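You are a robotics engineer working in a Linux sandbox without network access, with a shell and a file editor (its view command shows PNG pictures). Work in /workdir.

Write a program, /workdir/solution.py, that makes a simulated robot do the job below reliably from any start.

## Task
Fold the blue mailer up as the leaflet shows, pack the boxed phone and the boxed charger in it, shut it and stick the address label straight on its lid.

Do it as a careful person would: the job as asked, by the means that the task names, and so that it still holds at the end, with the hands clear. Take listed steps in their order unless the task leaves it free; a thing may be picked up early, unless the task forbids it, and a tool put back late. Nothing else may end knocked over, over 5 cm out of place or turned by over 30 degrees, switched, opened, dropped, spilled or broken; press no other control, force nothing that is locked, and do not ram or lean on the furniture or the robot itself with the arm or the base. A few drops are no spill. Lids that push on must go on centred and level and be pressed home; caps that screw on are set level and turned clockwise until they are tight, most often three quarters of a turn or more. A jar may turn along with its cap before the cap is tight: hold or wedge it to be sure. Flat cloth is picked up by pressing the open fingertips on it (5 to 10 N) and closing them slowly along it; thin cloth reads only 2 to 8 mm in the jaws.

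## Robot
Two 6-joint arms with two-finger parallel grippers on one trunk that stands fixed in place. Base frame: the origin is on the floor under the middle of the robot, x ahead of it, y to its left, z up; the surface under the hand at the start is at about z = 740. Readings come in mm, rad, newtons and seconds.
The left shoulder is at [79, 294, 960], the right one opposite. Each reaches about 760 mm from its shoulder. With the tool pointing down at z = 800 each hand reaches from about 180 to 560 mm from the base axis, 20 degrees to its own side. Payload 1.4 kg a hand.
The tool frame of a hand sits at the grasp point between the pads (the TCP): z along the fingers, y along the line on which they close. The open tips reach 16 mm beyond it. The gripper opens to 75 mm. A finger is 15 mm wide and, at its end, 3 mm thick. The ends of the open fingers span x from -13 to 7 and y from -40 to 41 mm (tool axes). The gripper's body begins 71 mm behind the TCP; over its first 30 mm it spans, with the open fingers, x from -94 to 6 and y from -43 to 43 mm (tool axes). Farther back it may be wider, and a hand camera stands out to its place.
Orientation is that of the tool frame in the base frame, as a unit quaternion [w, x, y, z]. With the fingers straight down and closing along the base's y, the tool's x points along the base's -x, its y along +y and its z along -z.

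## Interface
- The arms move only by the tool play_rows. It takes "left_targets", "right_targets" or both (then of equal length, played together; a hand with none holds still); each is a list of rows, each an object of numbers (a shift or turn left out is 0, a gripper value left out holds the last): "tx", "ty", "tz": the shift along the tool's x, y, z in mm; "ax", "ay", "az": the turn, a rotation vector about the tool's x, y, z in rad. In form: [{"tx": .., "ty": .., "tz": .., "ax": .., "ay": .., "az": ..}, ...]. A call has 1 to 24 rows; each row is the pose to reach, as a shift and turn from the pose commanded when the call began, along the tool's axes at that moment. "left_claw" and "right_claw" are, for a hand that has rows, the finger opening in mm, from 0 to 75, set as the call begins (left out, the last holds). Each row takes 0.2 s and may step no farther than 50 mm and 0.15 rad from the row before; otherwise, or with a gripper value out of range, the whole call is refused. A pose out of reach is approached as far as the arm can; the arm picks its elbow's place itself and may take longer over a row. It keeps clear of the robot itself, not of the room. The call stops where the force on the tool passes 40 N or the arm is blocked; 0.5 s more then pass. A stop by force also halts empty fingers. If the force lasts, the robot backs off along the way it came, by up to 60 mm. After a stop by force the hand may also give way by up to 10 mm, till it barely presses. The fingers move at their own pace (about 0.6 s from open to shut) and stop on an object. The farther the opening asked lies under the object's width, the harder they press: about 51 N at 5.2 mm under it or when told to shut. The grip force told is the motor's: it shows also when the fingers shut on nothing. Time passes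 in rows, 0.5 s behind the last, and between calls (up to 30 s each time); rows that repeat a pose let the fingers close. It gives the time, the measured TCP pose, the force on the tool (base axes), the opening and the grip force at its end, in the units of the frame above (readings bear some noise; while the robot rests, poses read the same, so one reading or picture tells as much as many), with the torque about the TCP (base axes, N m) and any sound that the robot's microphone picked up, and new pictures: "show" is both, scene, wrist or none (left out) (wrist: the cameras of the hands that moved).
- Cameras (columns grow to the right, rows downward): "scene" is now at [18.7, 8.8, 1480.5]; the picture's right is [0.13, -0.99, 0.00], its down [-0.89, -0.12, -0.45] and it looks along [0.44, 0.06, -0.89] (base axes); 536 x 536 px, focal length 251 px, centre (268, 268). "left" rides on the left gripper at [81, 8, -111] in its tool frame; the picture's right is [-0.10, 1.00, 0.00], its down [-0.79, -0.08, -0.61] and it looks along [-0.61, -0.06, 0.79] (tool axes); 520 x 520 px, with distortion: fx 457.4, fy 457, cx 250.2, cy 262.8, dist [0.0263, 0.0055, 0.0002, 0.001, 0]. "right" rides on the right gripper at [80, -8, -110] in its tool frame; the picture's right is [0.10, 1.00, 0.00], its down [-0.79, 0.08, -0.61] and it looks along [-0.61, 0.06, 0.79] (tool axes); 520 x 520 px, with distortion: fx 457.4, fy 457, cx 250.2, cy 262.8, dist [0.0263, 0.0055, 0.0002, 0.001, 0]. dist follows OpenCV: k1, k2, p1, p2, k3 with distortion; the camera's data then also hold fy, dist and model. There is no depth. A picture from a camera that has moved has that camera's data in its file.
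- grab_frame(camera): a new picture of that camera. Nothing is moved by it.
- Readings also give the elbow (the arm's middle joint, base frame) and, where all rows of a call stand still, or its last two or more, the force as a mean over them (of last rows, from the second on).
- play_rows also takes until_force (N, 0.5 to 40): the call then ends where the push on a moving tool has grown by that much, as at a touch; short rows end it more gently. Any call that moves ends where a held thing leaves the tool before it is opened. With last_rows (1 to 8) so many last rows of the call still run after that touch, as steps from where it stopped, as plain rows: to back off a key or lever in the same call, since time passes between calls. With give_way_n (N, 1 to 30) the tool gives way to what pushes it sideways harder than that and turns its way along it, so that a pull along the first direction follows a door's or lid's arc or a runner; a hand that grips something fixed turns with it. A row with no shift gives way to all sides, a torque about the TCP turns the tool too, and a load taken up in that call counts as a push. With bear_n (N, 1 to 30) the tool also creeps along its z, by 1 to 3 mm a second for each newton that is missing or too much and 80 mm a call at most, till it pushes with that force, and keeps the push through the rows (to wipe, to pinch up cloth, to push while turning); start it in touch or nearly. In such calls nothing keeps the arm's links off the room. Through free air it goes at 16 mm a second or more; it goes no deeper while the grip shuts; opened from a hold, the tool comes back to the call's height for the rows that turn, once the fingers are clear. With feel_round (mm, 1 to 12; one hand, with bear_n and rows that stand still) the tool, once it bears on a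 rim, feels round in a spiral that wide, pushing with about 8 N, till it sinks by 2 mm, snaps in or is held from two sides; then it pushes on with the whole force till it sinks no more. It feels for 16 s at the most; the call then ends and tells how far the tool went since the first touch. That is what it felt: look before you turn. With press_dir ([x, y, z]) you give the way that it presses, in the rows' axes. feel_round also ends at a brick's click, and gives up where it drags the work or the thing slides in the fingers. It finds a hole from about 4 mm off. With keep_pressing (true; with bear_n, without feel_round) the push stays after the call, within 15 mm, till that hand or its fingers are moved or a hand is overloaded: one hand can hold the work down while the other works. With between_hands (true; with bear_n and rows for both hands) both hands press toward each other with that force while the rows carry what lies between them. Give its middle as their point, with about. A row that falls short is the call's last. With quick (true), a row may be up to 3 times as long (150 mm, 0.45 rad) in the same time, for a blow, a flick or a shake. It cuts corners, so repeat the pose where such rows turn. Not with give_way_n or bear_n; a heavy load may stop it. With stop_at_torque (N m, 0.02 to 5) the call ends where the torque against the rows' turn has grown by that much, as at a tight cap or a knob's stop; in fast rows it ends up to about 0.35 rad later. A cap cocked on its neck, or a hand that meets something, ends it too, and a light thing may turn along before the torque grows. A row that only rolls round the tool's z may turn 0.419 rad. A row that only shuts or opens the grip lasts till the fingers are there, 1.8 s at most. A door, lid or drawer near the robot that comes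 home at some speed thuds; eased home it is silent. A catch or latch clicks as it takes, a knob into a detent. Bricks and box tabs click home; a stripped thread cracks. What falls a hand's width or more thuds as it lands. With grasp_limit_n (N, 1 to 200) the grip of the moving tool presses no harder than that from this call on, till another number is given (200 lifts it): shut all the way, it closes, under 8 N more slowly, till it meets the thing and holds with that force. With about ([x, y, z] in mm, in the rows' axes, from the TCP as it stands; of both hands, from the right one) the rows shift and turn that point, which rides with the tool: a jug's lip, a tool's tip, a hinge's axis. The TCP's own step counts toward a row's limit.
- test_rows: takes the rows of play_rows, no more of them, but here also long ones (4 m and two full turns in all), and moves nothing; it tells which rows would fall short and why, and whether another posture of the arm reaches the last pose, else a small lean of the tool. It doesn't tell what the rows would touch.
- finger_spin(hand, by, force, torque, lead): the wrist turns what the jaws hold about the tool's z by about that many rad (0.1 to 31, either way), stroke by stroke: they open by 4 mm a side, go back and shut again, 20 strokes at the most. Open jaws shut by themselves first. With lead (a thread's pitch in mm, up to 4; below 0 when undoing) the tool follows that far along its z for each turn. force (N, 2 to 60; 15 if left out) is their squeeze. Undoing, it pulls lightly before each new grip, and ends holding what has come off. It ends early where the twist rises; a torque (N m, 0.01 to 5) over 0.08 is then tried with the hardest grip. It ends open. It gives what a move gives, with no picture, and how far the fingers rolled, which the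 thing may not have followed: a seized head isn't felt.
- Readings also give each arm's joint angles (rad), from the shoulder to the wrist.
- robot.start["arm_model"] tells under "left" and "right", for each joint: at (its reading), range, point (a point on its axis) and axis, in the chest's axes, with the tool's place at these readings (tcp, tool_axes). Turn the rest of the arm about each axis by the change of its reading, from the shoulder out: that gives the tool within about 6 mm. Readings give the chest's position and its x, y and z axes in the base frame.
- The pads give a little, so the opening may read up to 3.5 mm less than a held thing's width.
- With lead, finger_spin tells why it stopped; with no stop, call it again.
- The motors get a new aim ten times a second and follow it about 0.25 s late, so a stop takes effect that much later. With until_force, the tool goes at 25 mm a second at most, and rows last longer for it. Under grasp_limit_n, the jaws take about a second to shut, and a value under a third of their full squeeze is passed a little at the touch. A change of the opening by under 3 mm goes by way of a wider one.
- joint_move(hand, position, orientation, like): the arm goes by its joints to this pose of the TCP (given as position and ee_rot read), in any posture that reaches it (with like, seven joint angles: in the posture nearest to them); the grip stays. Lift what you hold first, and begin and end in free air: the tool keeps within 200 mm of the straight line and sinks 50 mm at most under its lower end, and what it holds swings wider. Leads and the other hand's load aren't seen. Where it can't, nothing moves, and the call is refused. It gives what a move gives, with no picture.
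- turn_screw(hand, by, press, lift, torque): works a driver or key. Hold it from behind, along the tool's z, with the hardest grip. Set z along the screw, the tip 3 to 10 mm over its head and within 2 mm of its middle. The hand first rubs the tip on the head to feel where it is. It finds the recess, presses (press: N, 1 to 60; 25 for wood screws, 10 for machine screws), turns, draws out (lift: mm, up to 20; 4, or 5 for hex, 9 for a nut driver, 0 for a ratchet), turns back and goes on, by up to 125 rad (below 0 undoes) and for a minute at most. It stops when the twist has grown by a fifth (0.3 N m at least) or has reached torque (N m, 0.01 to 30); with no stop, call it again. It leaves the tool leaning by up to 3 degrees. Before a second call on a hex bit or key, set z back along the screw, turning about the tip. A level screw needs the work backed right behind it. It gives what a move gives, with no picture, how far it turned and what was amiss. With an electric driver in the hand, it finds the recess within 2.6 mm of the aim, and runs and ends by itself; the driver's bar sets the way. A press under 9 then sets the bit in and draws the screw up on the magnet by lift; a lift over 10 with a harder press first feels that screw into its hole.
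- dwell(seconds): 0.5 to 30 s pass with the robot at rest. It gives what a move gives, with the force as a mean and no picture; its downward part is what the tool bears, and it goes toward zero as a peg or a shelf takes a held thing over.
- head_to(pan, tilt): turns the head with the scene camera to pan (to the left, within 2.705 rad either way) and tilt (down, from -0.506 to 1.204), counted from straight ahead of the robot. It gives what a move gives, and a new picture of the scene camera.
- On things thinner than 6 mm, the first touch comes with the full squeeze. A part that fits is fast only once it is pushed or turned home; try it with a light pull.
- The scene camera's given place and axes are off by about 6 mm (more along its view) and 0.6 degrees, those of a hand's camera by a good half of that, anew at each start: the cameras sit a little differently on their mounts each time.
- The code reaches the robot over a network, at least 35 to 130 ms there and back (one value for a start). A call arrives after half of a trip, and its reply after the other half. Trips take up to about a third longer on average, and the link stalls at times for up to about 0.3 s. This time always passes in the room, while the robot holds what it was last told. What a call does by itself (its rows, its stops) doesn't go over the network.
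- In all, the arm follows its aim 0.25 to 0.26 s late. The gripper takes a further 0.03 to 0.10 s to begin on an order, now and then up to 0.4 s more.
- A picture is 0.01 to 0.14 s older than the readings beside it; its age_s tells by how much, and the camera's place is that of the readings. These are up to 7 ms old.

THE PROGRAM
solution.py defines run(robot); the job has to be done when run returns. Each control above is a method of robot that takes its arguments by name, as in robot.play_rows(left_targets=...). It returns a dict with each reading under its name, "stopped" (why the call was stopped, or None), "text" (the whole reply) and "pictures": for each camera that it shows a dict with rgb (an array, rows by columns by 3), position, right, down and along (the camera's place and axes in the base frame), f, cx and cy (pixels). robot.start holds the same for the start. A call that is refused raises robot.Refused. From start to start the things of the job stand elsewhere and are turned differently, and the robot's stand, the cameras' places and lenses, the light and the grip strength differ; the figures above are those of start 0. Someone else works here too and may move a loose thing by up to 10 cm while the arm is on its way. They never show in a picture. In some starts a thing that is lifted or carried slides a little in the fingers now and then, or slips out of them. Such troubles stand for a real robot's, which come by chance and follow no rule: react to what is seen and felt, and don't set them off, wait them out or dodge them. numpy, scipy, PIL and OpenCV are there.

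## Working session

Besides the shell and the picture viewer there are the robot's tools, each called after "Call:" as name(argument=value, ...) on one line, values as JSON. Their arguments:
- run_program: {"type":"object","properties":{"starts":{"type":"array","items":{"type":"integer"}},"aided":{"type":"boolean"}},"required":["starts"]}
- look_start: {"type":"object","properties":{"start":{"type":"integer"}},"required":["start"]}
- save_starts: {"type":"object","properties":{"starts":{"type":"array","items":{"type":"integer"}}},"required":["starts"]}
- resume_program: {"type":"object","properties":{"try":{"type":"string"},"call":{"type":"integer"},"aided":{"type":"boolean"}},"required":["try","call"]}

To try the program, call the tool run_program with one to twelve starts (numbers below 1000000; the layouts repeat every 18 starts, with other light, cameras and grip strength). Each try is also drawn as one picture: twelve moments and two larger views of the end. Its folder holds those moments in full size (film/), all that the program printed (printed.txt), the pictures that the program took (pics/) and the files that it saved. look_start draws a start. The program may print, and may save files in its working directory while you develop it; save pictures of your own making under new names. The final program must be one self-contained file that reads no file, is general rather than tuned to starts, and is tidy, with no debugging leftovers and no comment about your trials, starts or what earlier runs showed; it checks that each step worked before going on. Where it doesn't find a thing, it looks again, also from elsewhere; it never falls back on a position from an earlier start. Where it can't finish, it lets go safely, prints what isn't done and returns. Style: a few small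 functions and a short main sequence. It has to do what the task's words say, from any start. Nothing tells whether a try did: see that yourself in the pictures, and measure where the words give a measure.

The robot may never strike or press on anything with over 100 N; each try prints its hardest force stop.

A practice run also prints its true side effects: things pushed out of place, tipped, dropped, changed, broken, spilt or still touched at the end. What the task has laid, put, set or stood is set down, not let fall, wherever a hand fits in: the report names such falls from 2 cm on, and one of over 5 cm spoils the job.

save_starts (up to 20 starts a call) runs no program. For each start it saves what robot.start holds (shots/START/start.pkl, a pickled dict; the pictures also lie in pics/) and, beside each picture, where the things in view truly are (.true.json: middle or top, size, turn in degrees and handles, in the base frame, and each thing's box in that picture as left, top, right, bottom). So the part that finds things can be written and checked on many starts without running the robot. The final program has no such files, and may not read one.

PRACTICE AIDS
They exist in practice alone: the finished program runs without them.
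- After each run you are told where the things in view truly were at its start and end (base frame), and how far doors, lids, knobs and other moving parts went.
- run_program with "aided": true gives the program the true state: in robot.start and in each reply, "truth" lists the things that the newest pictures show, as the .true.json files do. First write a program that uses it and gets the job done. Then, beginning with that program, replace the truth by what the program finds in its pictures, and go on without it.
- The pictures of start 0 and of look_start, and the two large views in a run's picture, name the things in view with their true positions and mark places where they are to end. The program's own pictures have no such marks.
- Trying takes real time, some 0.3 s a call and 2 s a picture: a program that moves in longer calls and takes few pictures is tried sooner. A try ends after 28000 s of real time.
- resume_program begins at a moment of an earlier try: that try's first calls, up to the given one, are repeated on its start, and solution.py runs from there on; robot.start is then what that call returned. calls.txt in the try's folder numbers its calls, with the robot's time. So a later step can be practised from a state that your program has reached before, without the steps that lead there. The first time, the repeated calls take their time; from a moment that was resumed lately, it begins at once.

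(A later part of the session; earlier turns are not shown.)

```bash
cd /workdir && cat src/p4_fold.py
```

```text
# ---------------------------------------------------------------- holding and sliding

# Where one hand pins the mailer while the other works on its left: point, turn of the hand, jaws, wrench.
HOLDS = {'far wall': ([0, -205, 3], tilt(90, 0, -30), 70, [0, 0, -22, 0, 264, 0]),
         'base': ([-14, -38, 4], tilt(90, -5, -30), 0, [0, 0, -20]),
         'goods': ([-8, -18, 42], tilt(90, -20, -30), 0, [0, 0, -20]),
         'wall': ([-4, -87.5, 66], tilt(0, 0, -35), 0, [0, 0, -24])}


def hold(cell, side, spot):
    """Pin the mailer with the hand of the other side, and return the hand of this side for the work."""
    if cell.held != (HAND[-side], spot):
        release(cell)
        point, R, jaws, push = HOLDS[spot]
        holder = Hand(cell, HAND[-side], side)
        approach(holder, shift(at(point, R), z=25), jaws)
        holder.press(at(point, R), push, jaws)
        cell.held = holder.name, spot
    return Hand(cell, HAND[side], side)


def release(cell):
    if cell.held:
        hand, cell.held = cell.held[0], None
        Hand(cell, hand).lift()
        stand_by(cell, hand)


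def two_tips(R, gape, first, second):
    """The wrench when the fingertip on the tool's +y side and the other one exert these forces."""
    return np.r_[np.add(first, second), np.cross(R[:, 1] * gape / 2, np.subtract(first, second))]


def side_touch(cell, side, target):
    """How a hand best puts its shut fingertips to its own side of the mailer, so as to go along with it to target."""
    flat, space = cell.angles['outer', side] < 45, Space(cell, HAND[side], 0)
    hand, options = Hand(cell, HAND[side], side), []
    space.other = space.other + 1000 * np.r_[Z, 0]
    for x, yaw, to_x, to_y in product((0, 30, -30), (0, -45, 45, -90, 90), (0, -15, 15, 30), (0, 10, 25)):
        T = at([x, 226, 0] if flat else [x / 2, 98, 22], tilt(yaw, to_x, to_y))
        options.append((abs(x) / 20 + abs(yaw) / 30 + abs(to_x) / 10 + abs(to_y - (10 if flat else 25)) / 10, T))
    best = -np.inf, None
    for cost, T in sorted(options, key=lambda option: option[0]):
        near = hand.flip @ shift(T, 0, 14, 20) @ hand.flip
        if 8 - cost > best[0]:
            ease = min(8, space.ease([cell.mailer.pose @ near]), space.ease([target @ near], fixed=True))
            best = max(best, (ease - cost, T), key=lambda option: option[0])
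    return hand, best[1]


def slide_mailer(cell, target):
    """Take the mailer between the fingertips of both hands and slide it over the table to the pose target."""
    def together(path, **options):
        cell.move({hand.name: hand.path(*path(T, -1.5 * Z * (T[2, 3] < 25), hand.flip @ way @ hand.flip)) for hand, T in touches}, **options)

    def carried_by(T, down, D):
        along = apply(D, T[:3, 3]) - T[:3, 3]
        rub = down + .6 * down[2] * -along / (np.linalg.norm(along) + 3)
        return [(blend(np.eye(4), D, t) @ T, rub - 3 * blend(np.eye(4), D, t)[:3, 1]) for t in (.05, .25, .5, .75, 1)]

    touches, way = [side_touch(cell, side, target) for side in (1, -1)], inv(cell.mailer.pose) @ target
    for hand, T in touches:
        approach(hand, shift(T, 0, 14, 20), 0)
    together(lambda T, down, D: [shift(T, 0, 14, 6)], settle=1)
    together(lambda T, down, D: [(shift(T, 0, 13, -1), down), (shift(T, z=-1), down - Y), (T, down - 3 * Y)], step=4)
    together(carried_by, step=12, hold=1)
    cell.mailer.pose = target
    together(lambda T, down, D: [(T, down), shift(T, 0, 14, 2), shift(T, 0, 18, 25)], step=8)


# ---------------------------------------------------------------- front and back wall

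def round_crease(crease, way, angle, along, off=0.):
    """The point so far along a panel that stands at this angle, and so far off its outer face."""
    c, s = np.cos(np.radians(angle)), np.sin(np.radians(angle))
    return crease + along * (c * way + s * Z) + off * (s * way - c * Z)


def bear_down(hand, way):
    """Press an overfolded wall on, so that it springs back no farther than upright."""
    for ahead, down in ((3.5, 8), (5.5, 14), (6, 18.5)):
        hand.go((at(hand.tip(), hand.goal[:3, :3]), [way * ahead, 0, -down]), step=7)


def pry_front(cell):
    """One fingertip pins the base behind the crease while the other levers the front wall up by its edge."""
    def lever(point, lean, gape, pin=0, lift=0):
        R = tilt(-90, lean)
        return at(point, R, gape / 2), two_tips(R, 63, -(pin + lift) * Z, lift * turn(Y, lean) @ Z)

    def pivot():
        return np.r_[hand.tip(hand.arm.width / 2)[:2], 3]

    hand = Hand(cell, 'left')
    edge = np.array([-51.6 - 63 * np.cos(np.radians(cell.angles['front'])), 45, 3])
    T, push = lever(edge + 70.5 * X, -3.5, 75, 21, -4)
    approach(hand, shift(T, z=25), 75)
    hand.press(T, push, 75, within=4)
    hand.go(lever(edge + 64 * X, -3.5, 64, 21, -4), jaws=43, grip=15, hold=9)
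    hand.go(lever(pivot(), 1, hand.arm.width, 18, 1), lever(pivot(), 14, hand.arm.width, 14, 8), step=4)
    point, gape = pivot(), hand.arm.width
    lean = 36 if gape > 49 else 14
    hand.go(lever(point, lean, gape, 11, 6.4), step=6)
    hand.go(lever(point + 2 * Z, lean, gape))
    hand.go(lever(point + 8 * Z, lean, 70), lever(point + 70 * Z, 20, 70), jaws=70, step=12)


# By the back wall's angle: the fingertip along it, to the left and off it; the hand's tilt; the push across, along and to the right.
BACK_SWEEP = ((12, 178, 54, 20, 0, -20, 45, .1, 0, .2), (28, 178, 46, 20, 0, -18, 58, .8, 0, .7),
              (45, 178, 44, 15, 0, -8, 58, 1, 0, .5), (65, 178, 46, 10, 0, 0, 52, 1, 0, .2),
              (88, 170, 45, 7, 10, 5, 42, 1, .5, 0), (105, 145, 30, 6, 55, 14, 28, 1, 1, 0),
              (120, 90, 20, 5, 70, 18, 20, 1, 1.5, 0), (135, 58, 20, 5, 70, 12, 15, 1, 1.5, 0))


def behind_lid(angle, effort=1.):
    along, y, off, yaw, to_x, to_y, across, inward, right = lookup(angle, BACK_SWEEP)
    return (at(round_crease([51.6, y, 1.5], X, angle, along, off), tilt(yaw, to_x, to_y)),
            effort * (round_crease(NIL, X, angle, -inward, -400 / along * across) - right * Y))


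def raise_back(cell):
    """Press on the started front wall, which rocks the lid off the table; reach under it and swing it up."""
    def rocker(x, lean, jaw, front, rear):
        R = turn(Y, lean) @ tilt(90, 0, -15)
        return at([x, 0, 3], R, jaw), two_tips(R, 74, -front * Z, -rear * Z)

    release(cell)
    holder, hand = Hand(cell, 'right'), Hand(cell, 'left')
    T, push = rocker(-99, -14, 37.5, 7, 0)
    approach(holder, shift(T, z=25), 75)
    holder.go(shift(T, z=25), settle=1)
    holder.go(T, (T, push), step=5)
    hand.travel(at(round_crease([51.6, 105, 1.5], X, 12, 180, 28), tilt(0, -25, 30)), 0)
    hand.go(hand.goal, settle=1)
    hand.go(behind_lid(12, 0), step=12)
    holder.go(rocker(-99, -4, 37.5, 7, 2), rocker(-25, 6, -37.5, 0, 22), step=3)
    hand.go(*map(behind_lid, (28, 45, 65, 88)), step=12, hold=1)
    hand.go(behind_lid(65, .4), behind_lid(45, 0), behind_lid(35, 0), step=15)
    cell.angles['back'] = 39
    holder.lift()
    point, R, jaws, push = HOLDS['far wall']
    holder.press(at(point, R), push, jaws)
    cell.held = 'right', 'far wall'


def fold_front(cell):
    """Take the started front wall between the closing fingers, turn it in over the base and press it down."""
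    def corner(point, lean, jaw=0):
        R = turn(Y, lean) @ tilt(-90, 0, 30)
        return at(point - 6 * R[:, 0], R, jaw)

    def fork(angle):
        lean = -3 * (90 - angle) / (90 - start)
        slant = np.radians(angle - lean)
        point = round_crease(crease, -X, angle, 63, 1.5) - depth * turn(Y, lean) @ Z
        return corner(point, lean, -min(gape - 8, (depth * np.cos(slant) + 3) / np.sin(slant)) / 2), [0, 0, -5, 0, 200, 0]

    hand, crease, start = hold(cell, 1, 'far wall'), np.array([-51.6, 10, 1.5]), np.clip(cell.angles['front'], 15, 80)
    edge = round_crease(crease, -X, start, 63, 1.5)
    inner = round_crease(crease, -X, start, max(10, 63 - 22 / np.sin(np.radians(start))), -1.5)
    gape = inner[0] - edge[0] + 8
    depth = edge[2] - inner[2] - 2 + .05 * gape
    hand.press(corner(inner, -3, gape / 2), -5 * Z, gape)
    hand.go((fork(start)[0], -6 * Z), jaws=0, grip=25, hold=5)
    for angles in ((35, 45), (60, 75, 90)):
        hand.go(*[fork(max(angle, start)) for angle in angles], step=5.5)
    hand.go(*[(corner(round_crease(crease, -X, 90 + lean, 63 - depth), lean), [0, 0, -6, 0, 200, 0]) for lean in (10, 20, 36)],
            jaws=0, grip=50, step=8)
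    hand.go((at(hand.tip(), corner(NIL, 28)[:3, :3], -12), [4, 0, -4.5]), jaws=25, step=6, hold=2)
    hand.go((at(hand.tip(-12), corner(NIL, 5)[:3, :3], -12), [4, 0, -6]), step=8)
    bear_down(hand, 1)
    hand.go(*[shift(hand.pose, x, 0, z) for x, z in ((0, 0), (-14, 14), (-38, 24), (-62, 28), (-58, 70))], step=12)


def fold_back(cell):
    """Swing the lid over the base and press the back wall down."""
    hand, start = hold(cell, 1, 'far wall'), min(cell.angles['back'], 85)
    hand.travel(shift(behind_lid(start - 6)[0], y=62), 0)
    hand.go(behind_lid(start - 6, 0), step=15)
    hand.go(*[behind_lid(angle) for angle in (45, 65, 88, 105, 115) if angle > start], step=12)
    hand.go(behind_lid(120, .7), (behind_lid(135)[0], [-1.5, 0, -2.5]), step=7)
    bear_down(hand, -1)
    hand.go(hand.pose)
    hand.go(*[behind_lid(angle, 0) for angle in (135, 120, 105, 88)], shift(behind_lid(88)[0], 25), step=20)


# ---------------------------------------------------------------- ears and side walls

# By an ear's angle: how far its wall gives way, the fingertip's height, and the hand's tilt at the back and at the front.
EAR_SWEEP = ((-32, 4, 15, 10, 12, 44, 25, -5, 42), (-15, 4, 15, 10, 12, 44, 25, -5, 42), (10, 0, 15, 10, 12, 44, 25, -5, 42),
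             (45, 0, 17, 5, 5, 46, 20, 0, 42), (60, 0, 18, 8, -2, 45, 15, 0, 42), (90, 1, 20, 15, -15, 44, 5, 5, 42),
             (110, 2, 22, 28, -21, 43, 0, 10, 40), (125, 5, 22, 38, -25, 42, 0, 12, 38), (145, 8, 22, 36, -29, 43, 0, 15, 35),
             (160, 11, 22, 35, -31, 44, 0, 18, 32))
ENDS = {'back': 1, 'front': -1}


def fold_ear(cell, wall, side):
    """Sweep an ear round with the shut fingertips, nearly onto its wall."""
    hand, end, path = hold(cell, side, 'base'), ENDS[wall], []
    for angle, give, z, *tilts in EAR_SWEEP:
        R = np.diag([end, 1, 1]) @ turn(Z, angle)
        tip = [end * (52.5 + give), 90, z] + R @ [7 if end > 0 else np.interp(angle, (10, 90), (16, 7)), 32, 0]
        path.append((at(tip, tilt(*tilts[:3] if end > 0 else tilts[3:])), -1.5 * (angle > 0) * R[:, 0]))
    hand.travel(shift(path[0][0], 0, 35, 12), 0)
    hand.go(path[0], step=12, settle=1)
    hand.go(*path[1:6], step=8)
    hand.go(*path[6:], step=6)
    hand.go(*[shift(hand.goal, -end * x, y, z) for x, y, z in (NIL, (25, -3, 8), (45, 20, 40))], step=20)
    cell.angles.update({wall: 62, (wall + ' ear', side): 85})


def right_wall(cell, wall, side):
    """Folding an ear pushes its wall out; bring the wall upright, the back one by the lid's wing."""
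    hand, end = hold(cell, side, 'base'), ENDS[wall]
    T = at([58, 122, 122], tilt(0, -14, 20)) if end > 0 else at([-69, 60, 48], tilt(0, 0, 20))
    hand.travel(shift(T, end * (20 + T[2, 3] / 45 * (90 - cell.angles[wall])), 2), 0)
    hand.go((T, -1.5 * end * X), step=12)
    hand.go(shift(T, 16 * end, 2), shift(T, 16 * end, 40, 15), step=20)


def squeeze(hand, T, back, grip):
    """Shut the jaws on a flap and its wall, and let the flap spring back toward x by back."""
    hand.go(T, jaws=0, grip=grip, step=4, hold=9)
    hand.go(shift(T, back), jaws=44, hold=2)


def chain_end(angle, under, x, to_x, to_y, inward, up):
    """A fingertip against the far edge of a side wall's three panels, when these stand at this angle."""
    return (at(round_crease([x, 93.2, 1.5], Y, angle, 129.5) + [0, 3.5, -under], tilt(0, to_x, to_y)),
            round_crease(NIL, Y, angle, -inward, -up))


def start_side(cell, side):
    """Lift the side's far edge off the table by the finger's friction, until its creases have given."""
    def edge(angle, inward, up):
        return chain_end(angle, 1.5, -20, 0, 5, inward, up)

    hand, T = hold(cell, side, 'base'), at([-20, 235, 0], tilt(0, 0, 5))
    hand.travel(shift(T, z=30), 0)
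    hand.go(shift(T, z=6), step=12, settle=1)
    hand.go((shift(T, z=-1), -1.5 * Z), (edge(0, 0, 0)[0], [0, -2, -2]), (edge(0, 0, 0)[0], [0, -6, -2]), step=3)
    hand.go(edge(3, 6, .8), edge(10, 6, 1.2), edge(20, 6, 1.2), step=5)
    hand.go(edge(32, 5, 1.2), edge(44, 5, 1.2), step=8)
    hand.go(edge(32, 2, .5), edge(22, 1, .3), edge(12, 0, 0), shift(edge(12, 0, 0)[0], y=16), step=12)


def astride_wall(y, z, to_y=0, jaw=0):
    return at([-16, y, z], tilt(0, -25, to_y), jaw)


def fold_side(cell, side):
    """Swing the outer wall upright, and roll the inner wall over it and down with the inner finger."""
    hand, path = hold(cell, side, 'base'), []
    for angle in (7, 15, 25, 35, 45, 55, 65, 75, 85, 92):
        under, to_x, inward, up = lookup(angle, ((7, 13, -8, 4, .8), (45, 13, -25, 2.5, 1.2), (65, 15, -25, 1, 1.2), (92, 26, -25, 0, 1.2)))
        path.append(chain_end(angle, under, -16, to_x, 10, inward, up))
    hand.travel(shift(path[0][0], 0, 14, 25), 0)
    hand.go(shift(path[0][0], y=10), step=12, settle=1)
    hand.go((path[0][0], path[0][1] * [1, 1, 0]), step=3)
    hand.go(*path[:5], step=10)
    hand.go(*path[5:], step=12)
    roll = [(astride_wall(y, z, to_y, -30), [0, push_y, push_z]) for y, z, to_y, push_y, push_z in (
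        (70, 100, 15, -1.5, -.7), (58, 88, 15, -1.5, -1.5), (51, 70, 15, -1, -2.3), (50, 50, 10, 0, -2.3), (52, 32, 5, .5, -2))]
    hand.go(roll[0], jaws=60, step=8, hold=2)
    hand.go(*roll[1:3], step=8)
    hand.go(*roll[3:], step=8)
    hand.go(astride_wall(84, 30), jaws=24, step=4, hold=1)
    seat_wall(hand)


def seat_wall(hand):
    """Pinch the doubled wall and drag its inner half down until the tab clicks into the base."""
    cell, T = hand.cell, astride_wall(90, 30)
    cell.heard = ''
    hand.go(T, jaws=7.5, step=4, hold=3)
    for _ in range(3):
        if 'click' in cell.heard:
            break
        hand.go(T, jaws=14, hold=2)
        hand.go(T, jaws=0, grip=18, hold=6)
        drag = -min(1.2 * hand.arm.grip + 2, 25) * Z
        hand.go((T, drag), (shift(T, z=-6), drag), step=3, hold=2)
        hand.go(hand.pose)
    hand.go(hand.pose, jaws=22, hold=1)
    hand.go(shift(T, -20, 0, 48), step=25)
    if 'click' in cell.heard:
        hand.press(at([-8, 90, 68], tilt(0, -22, 0)), -22 * Z, 0)
        hand.lift()


# ---------------------------------------------------------------- the lid

def fold_wing(cell, side):
    """Sweep the wing round with the rear finger, then squeeze it flat against the lid."""
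    def sweep(angle):
        x, along, push = lookup(angle, ((-30, 62, 38, 0), (0, 54, 38, 1.2), (20, 45, 38, 2.2), (60, 45, 37, 2.2),
                                        (100, 49, 36, 2.2), (140, 50, 34, 1.8)))
        swung = turn(Z, angle)
        return at([x, 82.5, 108] + swung @ [5, along, 0], R, -31), -push * swung[:, 0]

    hand, R = hold(cell, side, 'goods'), tilt(-90, 0, 50)
    hand.travel(shift(sweep(-28)[0], 0, 60, 25), 62)
    hand.go(sweep(-28)[0], step=15, settle=1)
    for angles in ((0, 15, 30), (45, 60), (80, 100), (120, 140)):
        hand.go(*map(sweep, angles), step=7)
    squeeze(hand, at([51, 58, 108], R), -14, 30)
    hand.go(hand.goal @ frame(p=-75 * Z), step=15)


def fold_tuck(cell):
    """Pinch the flap at the top of the upright lid and roll it forward."""
    def pinch(tuck, back, lid, push):
        T = folded({'back': back, 'lid': lid, 'tuck': tuck})['tuck'] @ at([249, -35, 1.5], R)
        return T, [push, 0, 0, 0, -150 * (push > 0), 0]

    hold(cell, -1, 'wall')
    hand, fingers = Hand(cell, 'right'), np.array([-1, 1, 0]) / np.sqrt(2)
    R, start = np.c_[np.cross(Z, fingers), Z, fingers], np.clip(cell.angles['tuck'], 0, 45)
    T = pinch(start, 87, 0, 0)[0]
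    hand.travel(shift(T, 0, -60, 35), 50)
    hand.go(T, step=15, settle=1)
    hand.go(T, jaws=0, grip=45, hold=4)
    hand.go(pinch(max(start, 20), 85, -2, .7), pinch(50, 83, -6, 1.5), step=8)
    hand.go(pinch(75, 83, -9, 2), pinch(98, 83, -12, 2), step=8)
    hand.go(pinch(75, 86, -3, 0), pinch(55, 90, 0, 0), step=10)
    hand.go(hand.goal, jaws=40, hold=2)
    hand.go(hand.goal @ frame(p=-50 * Z), step=15)


def shut_lid(cell):
    """Swing the lid down from behind, curl its flap in with the front finger, and steer the flap into the box."""
    def panels(lid, tuck=0):
        return folded({'back': 91, 'lid': lid - 1, 'tuck': tuck})

    def on_lid(lid, lean, gape, to_y=-27):
        return at(apply(panels(lid)['lid'], [198, 38, -1.5]), tilt(90, -lean, to_y), -gape / 2)

    def on_both(lid, tuck, along):
        span = apply(panels(lid)['lid'], [198, 38, -1.5]) - apply(panels(lid, tuck)['tuck'], [215 + along, 38, -.5])
        return on_lid(lid, np.degrees(np.arctan2(span[2], span[0])), np.linalg.norm(span)), np.linalg.norm(span)

    def shove(lid, force):
        return force * panels(lid)['lid'][:3, 2]

    hold(cell, -1, 'wall')
    hand, start = Hand(cell, 'right'), np.clip(cell.angles['lid'] + cell.angles['back'] - 90, 0, 50)
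    hand.travel(on_lid(start - 24, 10, 0, -30), 0)
    hand.go(hand.goal, settle=1)
    hand.go(*[(on_lid(lid, lean, 0), shove(lid, force)) for lid, lean, force in ((0, 8, 1), (15, 5, 2.5), (30, 0, 2.8), (40, -8, 2.5))
              if lid >= min(start, 40)], step=10)
    push = hand.follow(on_lid(40, -10, 28), shove(40, 1.5), tries=1, jaws=28)
    push = hand.follow(on_lid(40, -10, 54), push, jaws=54)
    for tuck, along in ((58, 42), (70, 41), (82, 40), (94, 39), (106, 38), (116, 36)):
        T, gape = on_both(42, tuck, along)
        push = hand.follow(T, push + .8 * panels(42, tuck)['tuck'][:3, 2], jaws=gape)
    for lid in (50, 58, 66):
        push = hand.follow(on_both(lid, 116, 36)[0], push)
    hand.go((on_lid(68, 30, 48), shove(68, 2.5) + 2 * X), jaws=48, step=8)
    hand.go((on_lid(70, 5, 60), shove(70, 3)), jaws=60, step=8)
    hand.go((on_lid(80, 0, 60), shove(80, 4)), (on_lid(90, -3, 60, -35), shove(90, 6)), step=6)
    hand.go((hand.goal, shove(90, 12)), step=4, hold=2)
    hand.lift(40)
```

```bash
cd /workdir && cat src/p5_pack.py src/p6_main.py
```

```text
# ---------------------------------------------------------------- the goods

def footprint(good):
    """Balls that fill a boxed good, in its own frame."""
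    length, width, height = good.size
    return np.array([[x, y, height / 2, 16] for x in np.linspace(13 - length / 2, length / 2 - 13, 5) for y in (13 - width / 2, width / 2 - 13)])


def grasps(good):
    return [at([0, 0, 4 + abs(lean) / 10], turn(Z, yaw) @ tilt(0, lean)) for lean in (0, 10, -10, 20, -20) for yaw in (0, 180)]


def packed_pose(cell, good, T):
    """Where the good is to lie in the box when it is held by grasp T: the charger goes on top of the phone."""
    below = sum(other.size[2] for other in cell.goods[:cell.goods.index(good)])
    return cell.mailer.pose @ frame(turn(Z, -90 * np.sign(T[0, 0])), [-3, 0, 3 + below])


def best_grasp(cell, good, pose):
    """The ease and the tool frame of the best grasp of a good that lies at pose."""
    space = Space(cell, 'right', 75, without=good)
    space.other = space.other + 1000 * np.r_[Y, 0]
    return max(((min(space.ease([shift(pose @ T, z=z) for z in (20, 90)]), 10) - k / 4, T) for k, T in enumerate(grasps(good))),
               key=lambda option: option[0])


def free_spot(cell, good):
    """The nearest pose at which a good is out of the way of the work and easy to pick up; None if it lies so already."""
    def clear(blocks, pose):
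        return clearance(blocks, np.c_[apply(pose, balls[:, :3]), balls[:, 3]]).min()

    balls, about = footprint(good), stack(cell.blocks(without=good)[3:])
    work = stack([block(blend(cell.mailer.pose, cell.place, t) @ T, *bounds, 45)
                  for t in (0, .5, 1) for T, bounds in zip(folded(cell.angles).values(), BOUNDS)])
    here = min(clear(about, good.pose), 0) - 2
    steps = sorted(((x, y) for x in range(-300, 301, 30) for y in range(-300, 61, 30)), key=lambda step: np.hypot(*step))
    for x, y in steps:
        pose, spare = shift(good.pose, x, y), 10 * bool(x or y)
        if (clear(work, pose) > spare and pose[0, 3] > cell.front + 50 + spare and clear(about, pose) > 2 * spare - 5
                and all(clear(about, blend(good.pose, pose, t)) > here for t in np.arange(.1, 1, .1))
                and best_grasp(cell, good, pose)[0] > spare / 2):
            return pose if spare else None
    return None


def slide_good(cell, good, target):
    """Drag a good over the table to the pose target, with a fingertip on its top."""
    space, options = Space(cell, 'right', 0, without=good), []
    for lean, yaw in product((0, -15, 15, -30), range(0, 360, 45)):
        T = at([0, 0, good.size[2] + abs(lean) / 10], turn(Z, yaw) @ tilt(0, lean))
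        options.append((min(space.ease([shift(pose @ T, z=z) for pose in (good.pose, target) for z in (25, 60)]), 12) - abs(lean) / 10, T))
    hand, T, way = Hand(cell, 'right', thing=good), max(options, key=lambda option: option[0])[1], inv(good.pose) @ target
    hand.press(T, -7 * Z, 28)
    push = 3 * way[:3, 3] / np.linalg.norm(way[:3, 3]) - 7 * Z
    hand.go((blend(T, way @ T, .1), push), (way @ T, push), step=10)
    hand.lift()
    good.pose = target


def make_room(cell):
    """Slide the goods to where they are out of the way, the outermost first."""
    for good in sorted(cell.goods, key=lambda good: good.pose[1, 3]):
        spot = None if inside(cell, good) else free_spot(cell, good)
        if spot is not None:
            slide_good(cell, good, spot)
            for hand in SIDE:
                stand_by(cell, hand)


def inside(cell, good):
    x, y, _ = apply(inv(cell.mailer.pose), good.pose[:3, 3])
    return abs(x) < 40 and abs(y) < 60 and cell.angles['front'] > 60


def pack(cell, good):
    """Pick a good up by its sides and set it down in the box."""
    release(cell)
    make_room(cell)
    hand = Hand(cell, 'right', thing=good)
    for _ in range(3):
        T = best_grasp(cell, good, good.pose)[1]
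        hand.travel(aim_camera('right', 10 * Z, T[:3, :3], 240), 75)
        if find_closely(cell, good, 'right') < 15:
            break
    hand.travel(shift(T, z=30), 75)
    hand.go(T, step=10, settle=1)
    hand.go(T, jaws=0, grip=28, hold=5)
    if abs(hand.arm.width - good.size[1]) > 5:
        raise Trouble(f'the {good.name} is not in the fingers')
    weight, balls = good.size[0] / 60 * Z, footprint(good)
    hand.go((shift(T, z=25), weight), step=12)
    hand.arm.load = np.c_[apply(inv(T), balls[:, :3]), balls[:, 3]]
    good.pose = packed_pose(cell, good, T)
    hand.travel(shift(T, z=815 - good.pose[2, 3]), force=weight, without=good)
    hand.go((shift(T, z=10), weight), step=15, settle=1)
    hand.go((shift(T, z=-1), -2 * Z), step=3)
    hand.arm.load = balls[:0]
    hand.go(T, jaws=good.size[1] + 9, hold=3)
    hand.go(shift(T, z=820 - good.pose[2, 3]), step=25)


# ---------------------------------------------------------------- the label

LABEL_SPOT, FREE = -21, 64      # how far left of the lid's middle the label goes; how much of it hangs from the fingers


def at_label(x, z, gape, yaw, lean):
    """The tool frame, in the label's frame, with the lower fingertip x beyond the label's near edge and z above it."""
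    return at([x - LABEL[0] / 2, 0, z], tilt(yaw, -lean), np.sign(yaw) * gape / 2)


def over_lid(x, z, yaw, lean, gape=0):
    """The tool frame, in the mailer's frame, with the far fingertip x beyond the lid's middle and z above the lid."""
    return at([x, LABEL_SPOT, LID_TOP + z], tilt(yaw, -lean), -np.sign(yaw) * gape / 2)


def label_plan(cell):
    """The hand's yaw and lean for the label, and the nearest pose of the box at which the hand can lay it so."""
    space, options = Space(cell, 'left', 26, without=cell.label), []
    space.other = space.other - 1000 * np.r_[Y, 0]
    for yaw, lean in ((yaw, lean) for lean in (45, 38, 30) for yaw in (-90, 90)):
        pick = space.ease([cell.label.pose @ at_label(x, z, 26, yaw, lean) for x, z in ((-25, 40), (-12, -12), (45, 75))])
        for y, turned in ((y, turned) for y in range(0, 181, 30) for turned in (0, -10, -20, -30)):
            pose = shift(cell.mailer.pose, y=y) @ frame(turn(Z, turned))
            lay = min(100 * margin('left', pose @ over_lid(*spot, yaw, angle)) - 4
                      for *spot, angle in ((-4, 80, lean), (-24, 5, lean), (-24, 5, -6), (0, 0, 0)))
            room = (np.linalg.norm((pose - cell.feeder)[:2, 3]) - 250) / 3
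            cost = (45 - lean) / 4 + y / 60 + abs(turned) / 8 + 2 * bool(y or turned)
            options.append((min(pick, lay, room, 10) - cost, yaw, lean, pose))
    return max(options, key=lambda option: option[0])[1:]


def take_label(cell, yaw, lean):
    """Pinch the label by its overhang and peel it off the feeder."""
    def edge(x, z, gape=0):
        return at_label(x, z, gape, yaw, lean)

    hand = Hand(cell, 'left', thing=cell.label)
    for _ in range(3):
        hand.travel(aim_camera('left', -10 * X, tilt(yaw, -lean / 2), 210), 75)
        if find_closely(cell, cell.label, 'left') < 15:
            break
    hand.travel(edge(-25, 40, 26), 26)
    hand.go(edge(-12, -4, 26), step=15, settle=1)
    hand.go(edge(-5, -12, 26), edge(7, -12, 26), step=5, settle=1)
    hand.go(edge(7, -7, 26), edge(10.5, 3, 26), step=4, settle=1)
    for gape in (14, 6, 0):
        hand.go(edge(10.5, 3, gape), jaws=gape, hold=3 * (gape == 0))
    hand.go(edge(14, 15), edge(24, 35), edge(34, 55), edge(45, 75), edge(40, 100), step=6)


def lay_label(cell, yaw, lean):
    """Touch the label's far end to the lid, lay the rest down behind it, and draw the fingers off it."""
    hand, slope = Hand(cell, 'left'), np.radians(92 - lean)
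    x, z, end = LABEL[0] / 2 - FREE * np.cos(slope), FREE * np.sin(slope), LABEL[0] / 2 - FREE
    hand.arm.load = np.array([[side, 0, 16 + along, 14] for side in (-18, 18) for along in (10, 32, 54)], float)
    approach(hand, over_lid(x, z + 35, yaw, lean), None)
    hand.arm.load = hand.arm.load[:0]
    hand.go(over_lid(x, z + 8, yaw, lean), step=10, settle=1)
    hand.go(over_lid(x, z, yaw, lean), over_lid(end + 12.2, z - 10, yaw, lean), step=3)
    hand.go(over_lid(end + 7, 25, yaw, lean), over_lid(end + 4.5, 14, yaw, lean), step=3)
    hand.go(over_lid(end + 5, 14, yaw, 20), over_lid(end + 7, 14, yaw, -4), step=8)
    hand.go(over_lid(end + 7, 14, yaw, -6, 8), jaws=8)
    for gape in (18, 30, 42):
        hand.go((over_lid(end + 9, 0, yaw, -6, gape), [0, 0, -8, 0, 4 * gape, 0]), jaws=gape)
    hand.lift(25)


def stick_label(cell):
    release(cell)
    yaw, lean, pose = label_plan(cell)
    if gap(pose, cell.mailer.pose) @ [1, 100] > 5:
        slide_mailer(cell, pose)
        look(cell)
    take_label(cell, yaw, lean)
    lay_label(cell, yaw, lean)
    smooth_label(cell, yaw)


def smooth_label(cell, yaw):
    """Press on the label's middle and open the jaws along it, track by track."""
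    hand = Hand(cell, 'left')
    for y in (7, -7, 22, -22):
        T = shift(over_lid(0, 0, yaw, 0), y=y)
        hand.press(T, -11 * Z, 0)
        hand.go((T, -11 * Z), jaws=72, hold=3)
        hand.lift(25)


# ---------------------------------------------------------------- the job

def fold_away(cell, bearing):
    """Turn both arms, folded up, to a bearing: at -1.2 they are out of the head camera's sight."""
    for hand, arm in cell.arms.items():
        for first in [arm.q[0] / 2] * bool(arm.q[1] > -.2) + [bearing]:
            cell.swing(hand, fk(hand, [first, -.35, 1.85, 1.4, 1.57, 0]))


def survey(cell):
    """Find the blank, the room round it, the goods and the label, and choose the place to work at."""
    fold_away(cell, -1.2)
    view = View(cell, 'scene')
    fold_away(cell, 0)
    pose = match_mailer(view, {}, on_table(400, 60), 300, range(-60, 61, 4))[0]
    cell.mailer.pose, score = match_mailer(view, {}, pose, 20, range(-4, 5))
    if score < .5:
        raise Trouble('the mailer is not to be found')
    find_room(cell, view)
    find_loose(cell, view)
    cell.place = working_place(cell)
    return view


def find_loose(cell, view):
    for good in cell.goods:
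        good.pose, score = find_thing(view, good, on_table(cell.front + 220, cell.corner[1] - 330), 280, 90)
    cell.label.pose, score = find_thing(view, cell.label, shift(on_table(cell.front + 170, cell.corner[1] + 370), z=FEEDER_TOP), 160, 50)
    cell.feeder = cell.label.pose


def working_place(cell):
    """Where the blank lies square to the robot, within reach of both hands, and clear of the feeder and the leaflet."""
    x = max(cell.front + 95, min(cell.leaflet - (282 if cell.angles['back'] < 60 else 170), 370))
    feeder = apply(cell.feeder, [[-21, -60, 0], [103, -60, 0]])[:, 1].min()
    return on_table(x, min(np.clip(cell.mailer.pose[1, 3], 25, 60), feeder - 265))


def learn_arms(cell, scene):
    """Show both hands' cameras the flat blank from many sides, to learn how far the arms' readings are off."""
    views = [scene]
    for hand in SIDE:
        for T in calibration_poses(cell, hand):
            travel(cell, hand, T, 75)
            views.append(View(cell, hand))
        stand_by(cell, hand)
    calibrate(cell, views)
    scene.camera = scene.placed(cell.scene_error)
    find_room(cell, scene)
    find_loose(cell, scene)


def line_up(cell, slack):
    """Slide the mailer to the working place unless it lies within slack of it."""
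    cell.place = working_place(cell)
    for _ in range(3):
        if gap(cell.mailer.pose, cell.place) @ [1, 200] < slack:
            return
        release(cell)
        make_room(cell)
        slide_mailer(cell, cell.place)
        look(cell)


def let_go(cell):
    """Open the fingers and take both hands off the work."""
    cell.held = None
    for hand, arm in cell.arms.items():
        arm.load = arm.load[:0]
        if arm.sure and arm.goal[2, 3] < TABLE + 215:
            cell.move({hand: [(arm.pose, np.zeros(6))]}, jaws=min(arm.width + 18, 75), hold=1)


def step(cell, what, action, aims, tries=4):
    """Repeat an action until the panels it folds are seen to stand at least at their least angles."""
    def done():
        return all(cell.angles[name] >= least for name, (least, _) in aims.items())

    if aims is None:
        return action()

    for _ in range(tries):
        if done():
            return
        try:
            line_up(cell, 30)
            action()
            cell.angles.update({name: expected for name, (_, expected) in aims.items()})
        except Trouble:
            let_go(cell)
        look(cell, aims)
    if not done():
        raise Trouble(what)


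def job(cell):
    """The steps of the job: what each is, its action, and the least and the expected angles of the panels it folds."""
    yield 'start the front wall', lambda: pry_front(cell), {'front': (13, 20)}
    yield 'raise the back wall', lambda: raise_back(cell), {'back': (25, 39), 'front': (-90, 10)}
    yield 'lift the front wall', lambda: pry_front(cell), {'front': (17, 22)}
    yield 'fold the front wall', lambda: fold_front(cell), {'front': (70, 84)}
    yield 'fold the back wall', lambda: fold_back(cell), {'back': (74, 85)}
    for s in (1, -1):
        for wall in ENDS:
            yield f'fold the {HAND[s]} {wall} ear', lambda: fold_ear(cell, wall, s), {wall: (-90, 62), (wall + ' ear', s): (72, 85)}
            yield f'right the {wall} wall', lambda: right_wall(cell, wall, s), {wall: (75, 80)}
    for s in (-1, 1):
        yield f'start the {HAND[s]} wall', lambda: start_side(cell, s), {('outer', s): (3, 7), ('top', s): (-90, 11)}
        yield f'fold the {HAND[s]} wall', lambda: fold_side(cell, s), {('outer', s): (82, 90), ('top', s): (-90, 88), ('inner', s): (-90, 91)}
    for good in cell.goods:
        yield f'pack the {good.name}', lambda: pack(cell, good), None
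    for s in (1, -1):
        yield f'fold the {HAND[s]} wing', lambda: fold_wing(cell, s), {('wing', s): (82, 95)}
    yield 'fold the tuck flap', lambda: fold_tuck(cell), {'tuck': (38, 48)}
    yield 'shut the lid', lambda: shut_lid(cell), {'lid': (84, 91), 'tuck': (-90, 88)}
    yield 'stick the label on', lambda: stick_label(cell), None


def prepare(cell):
    learn_arms(cell, survey(cell))
    look(cell)
    line_up(cell, 15)


def run(robot):
    cell = Cell(robot)
    try:
        prepare(cell)
        for what, action, aims in job(cell):
            step(cell, what, action, aims)
    except (Trouble, robot.Refused) as trouble:
        print('Not done:', trouble)
        let_go(cell)
```

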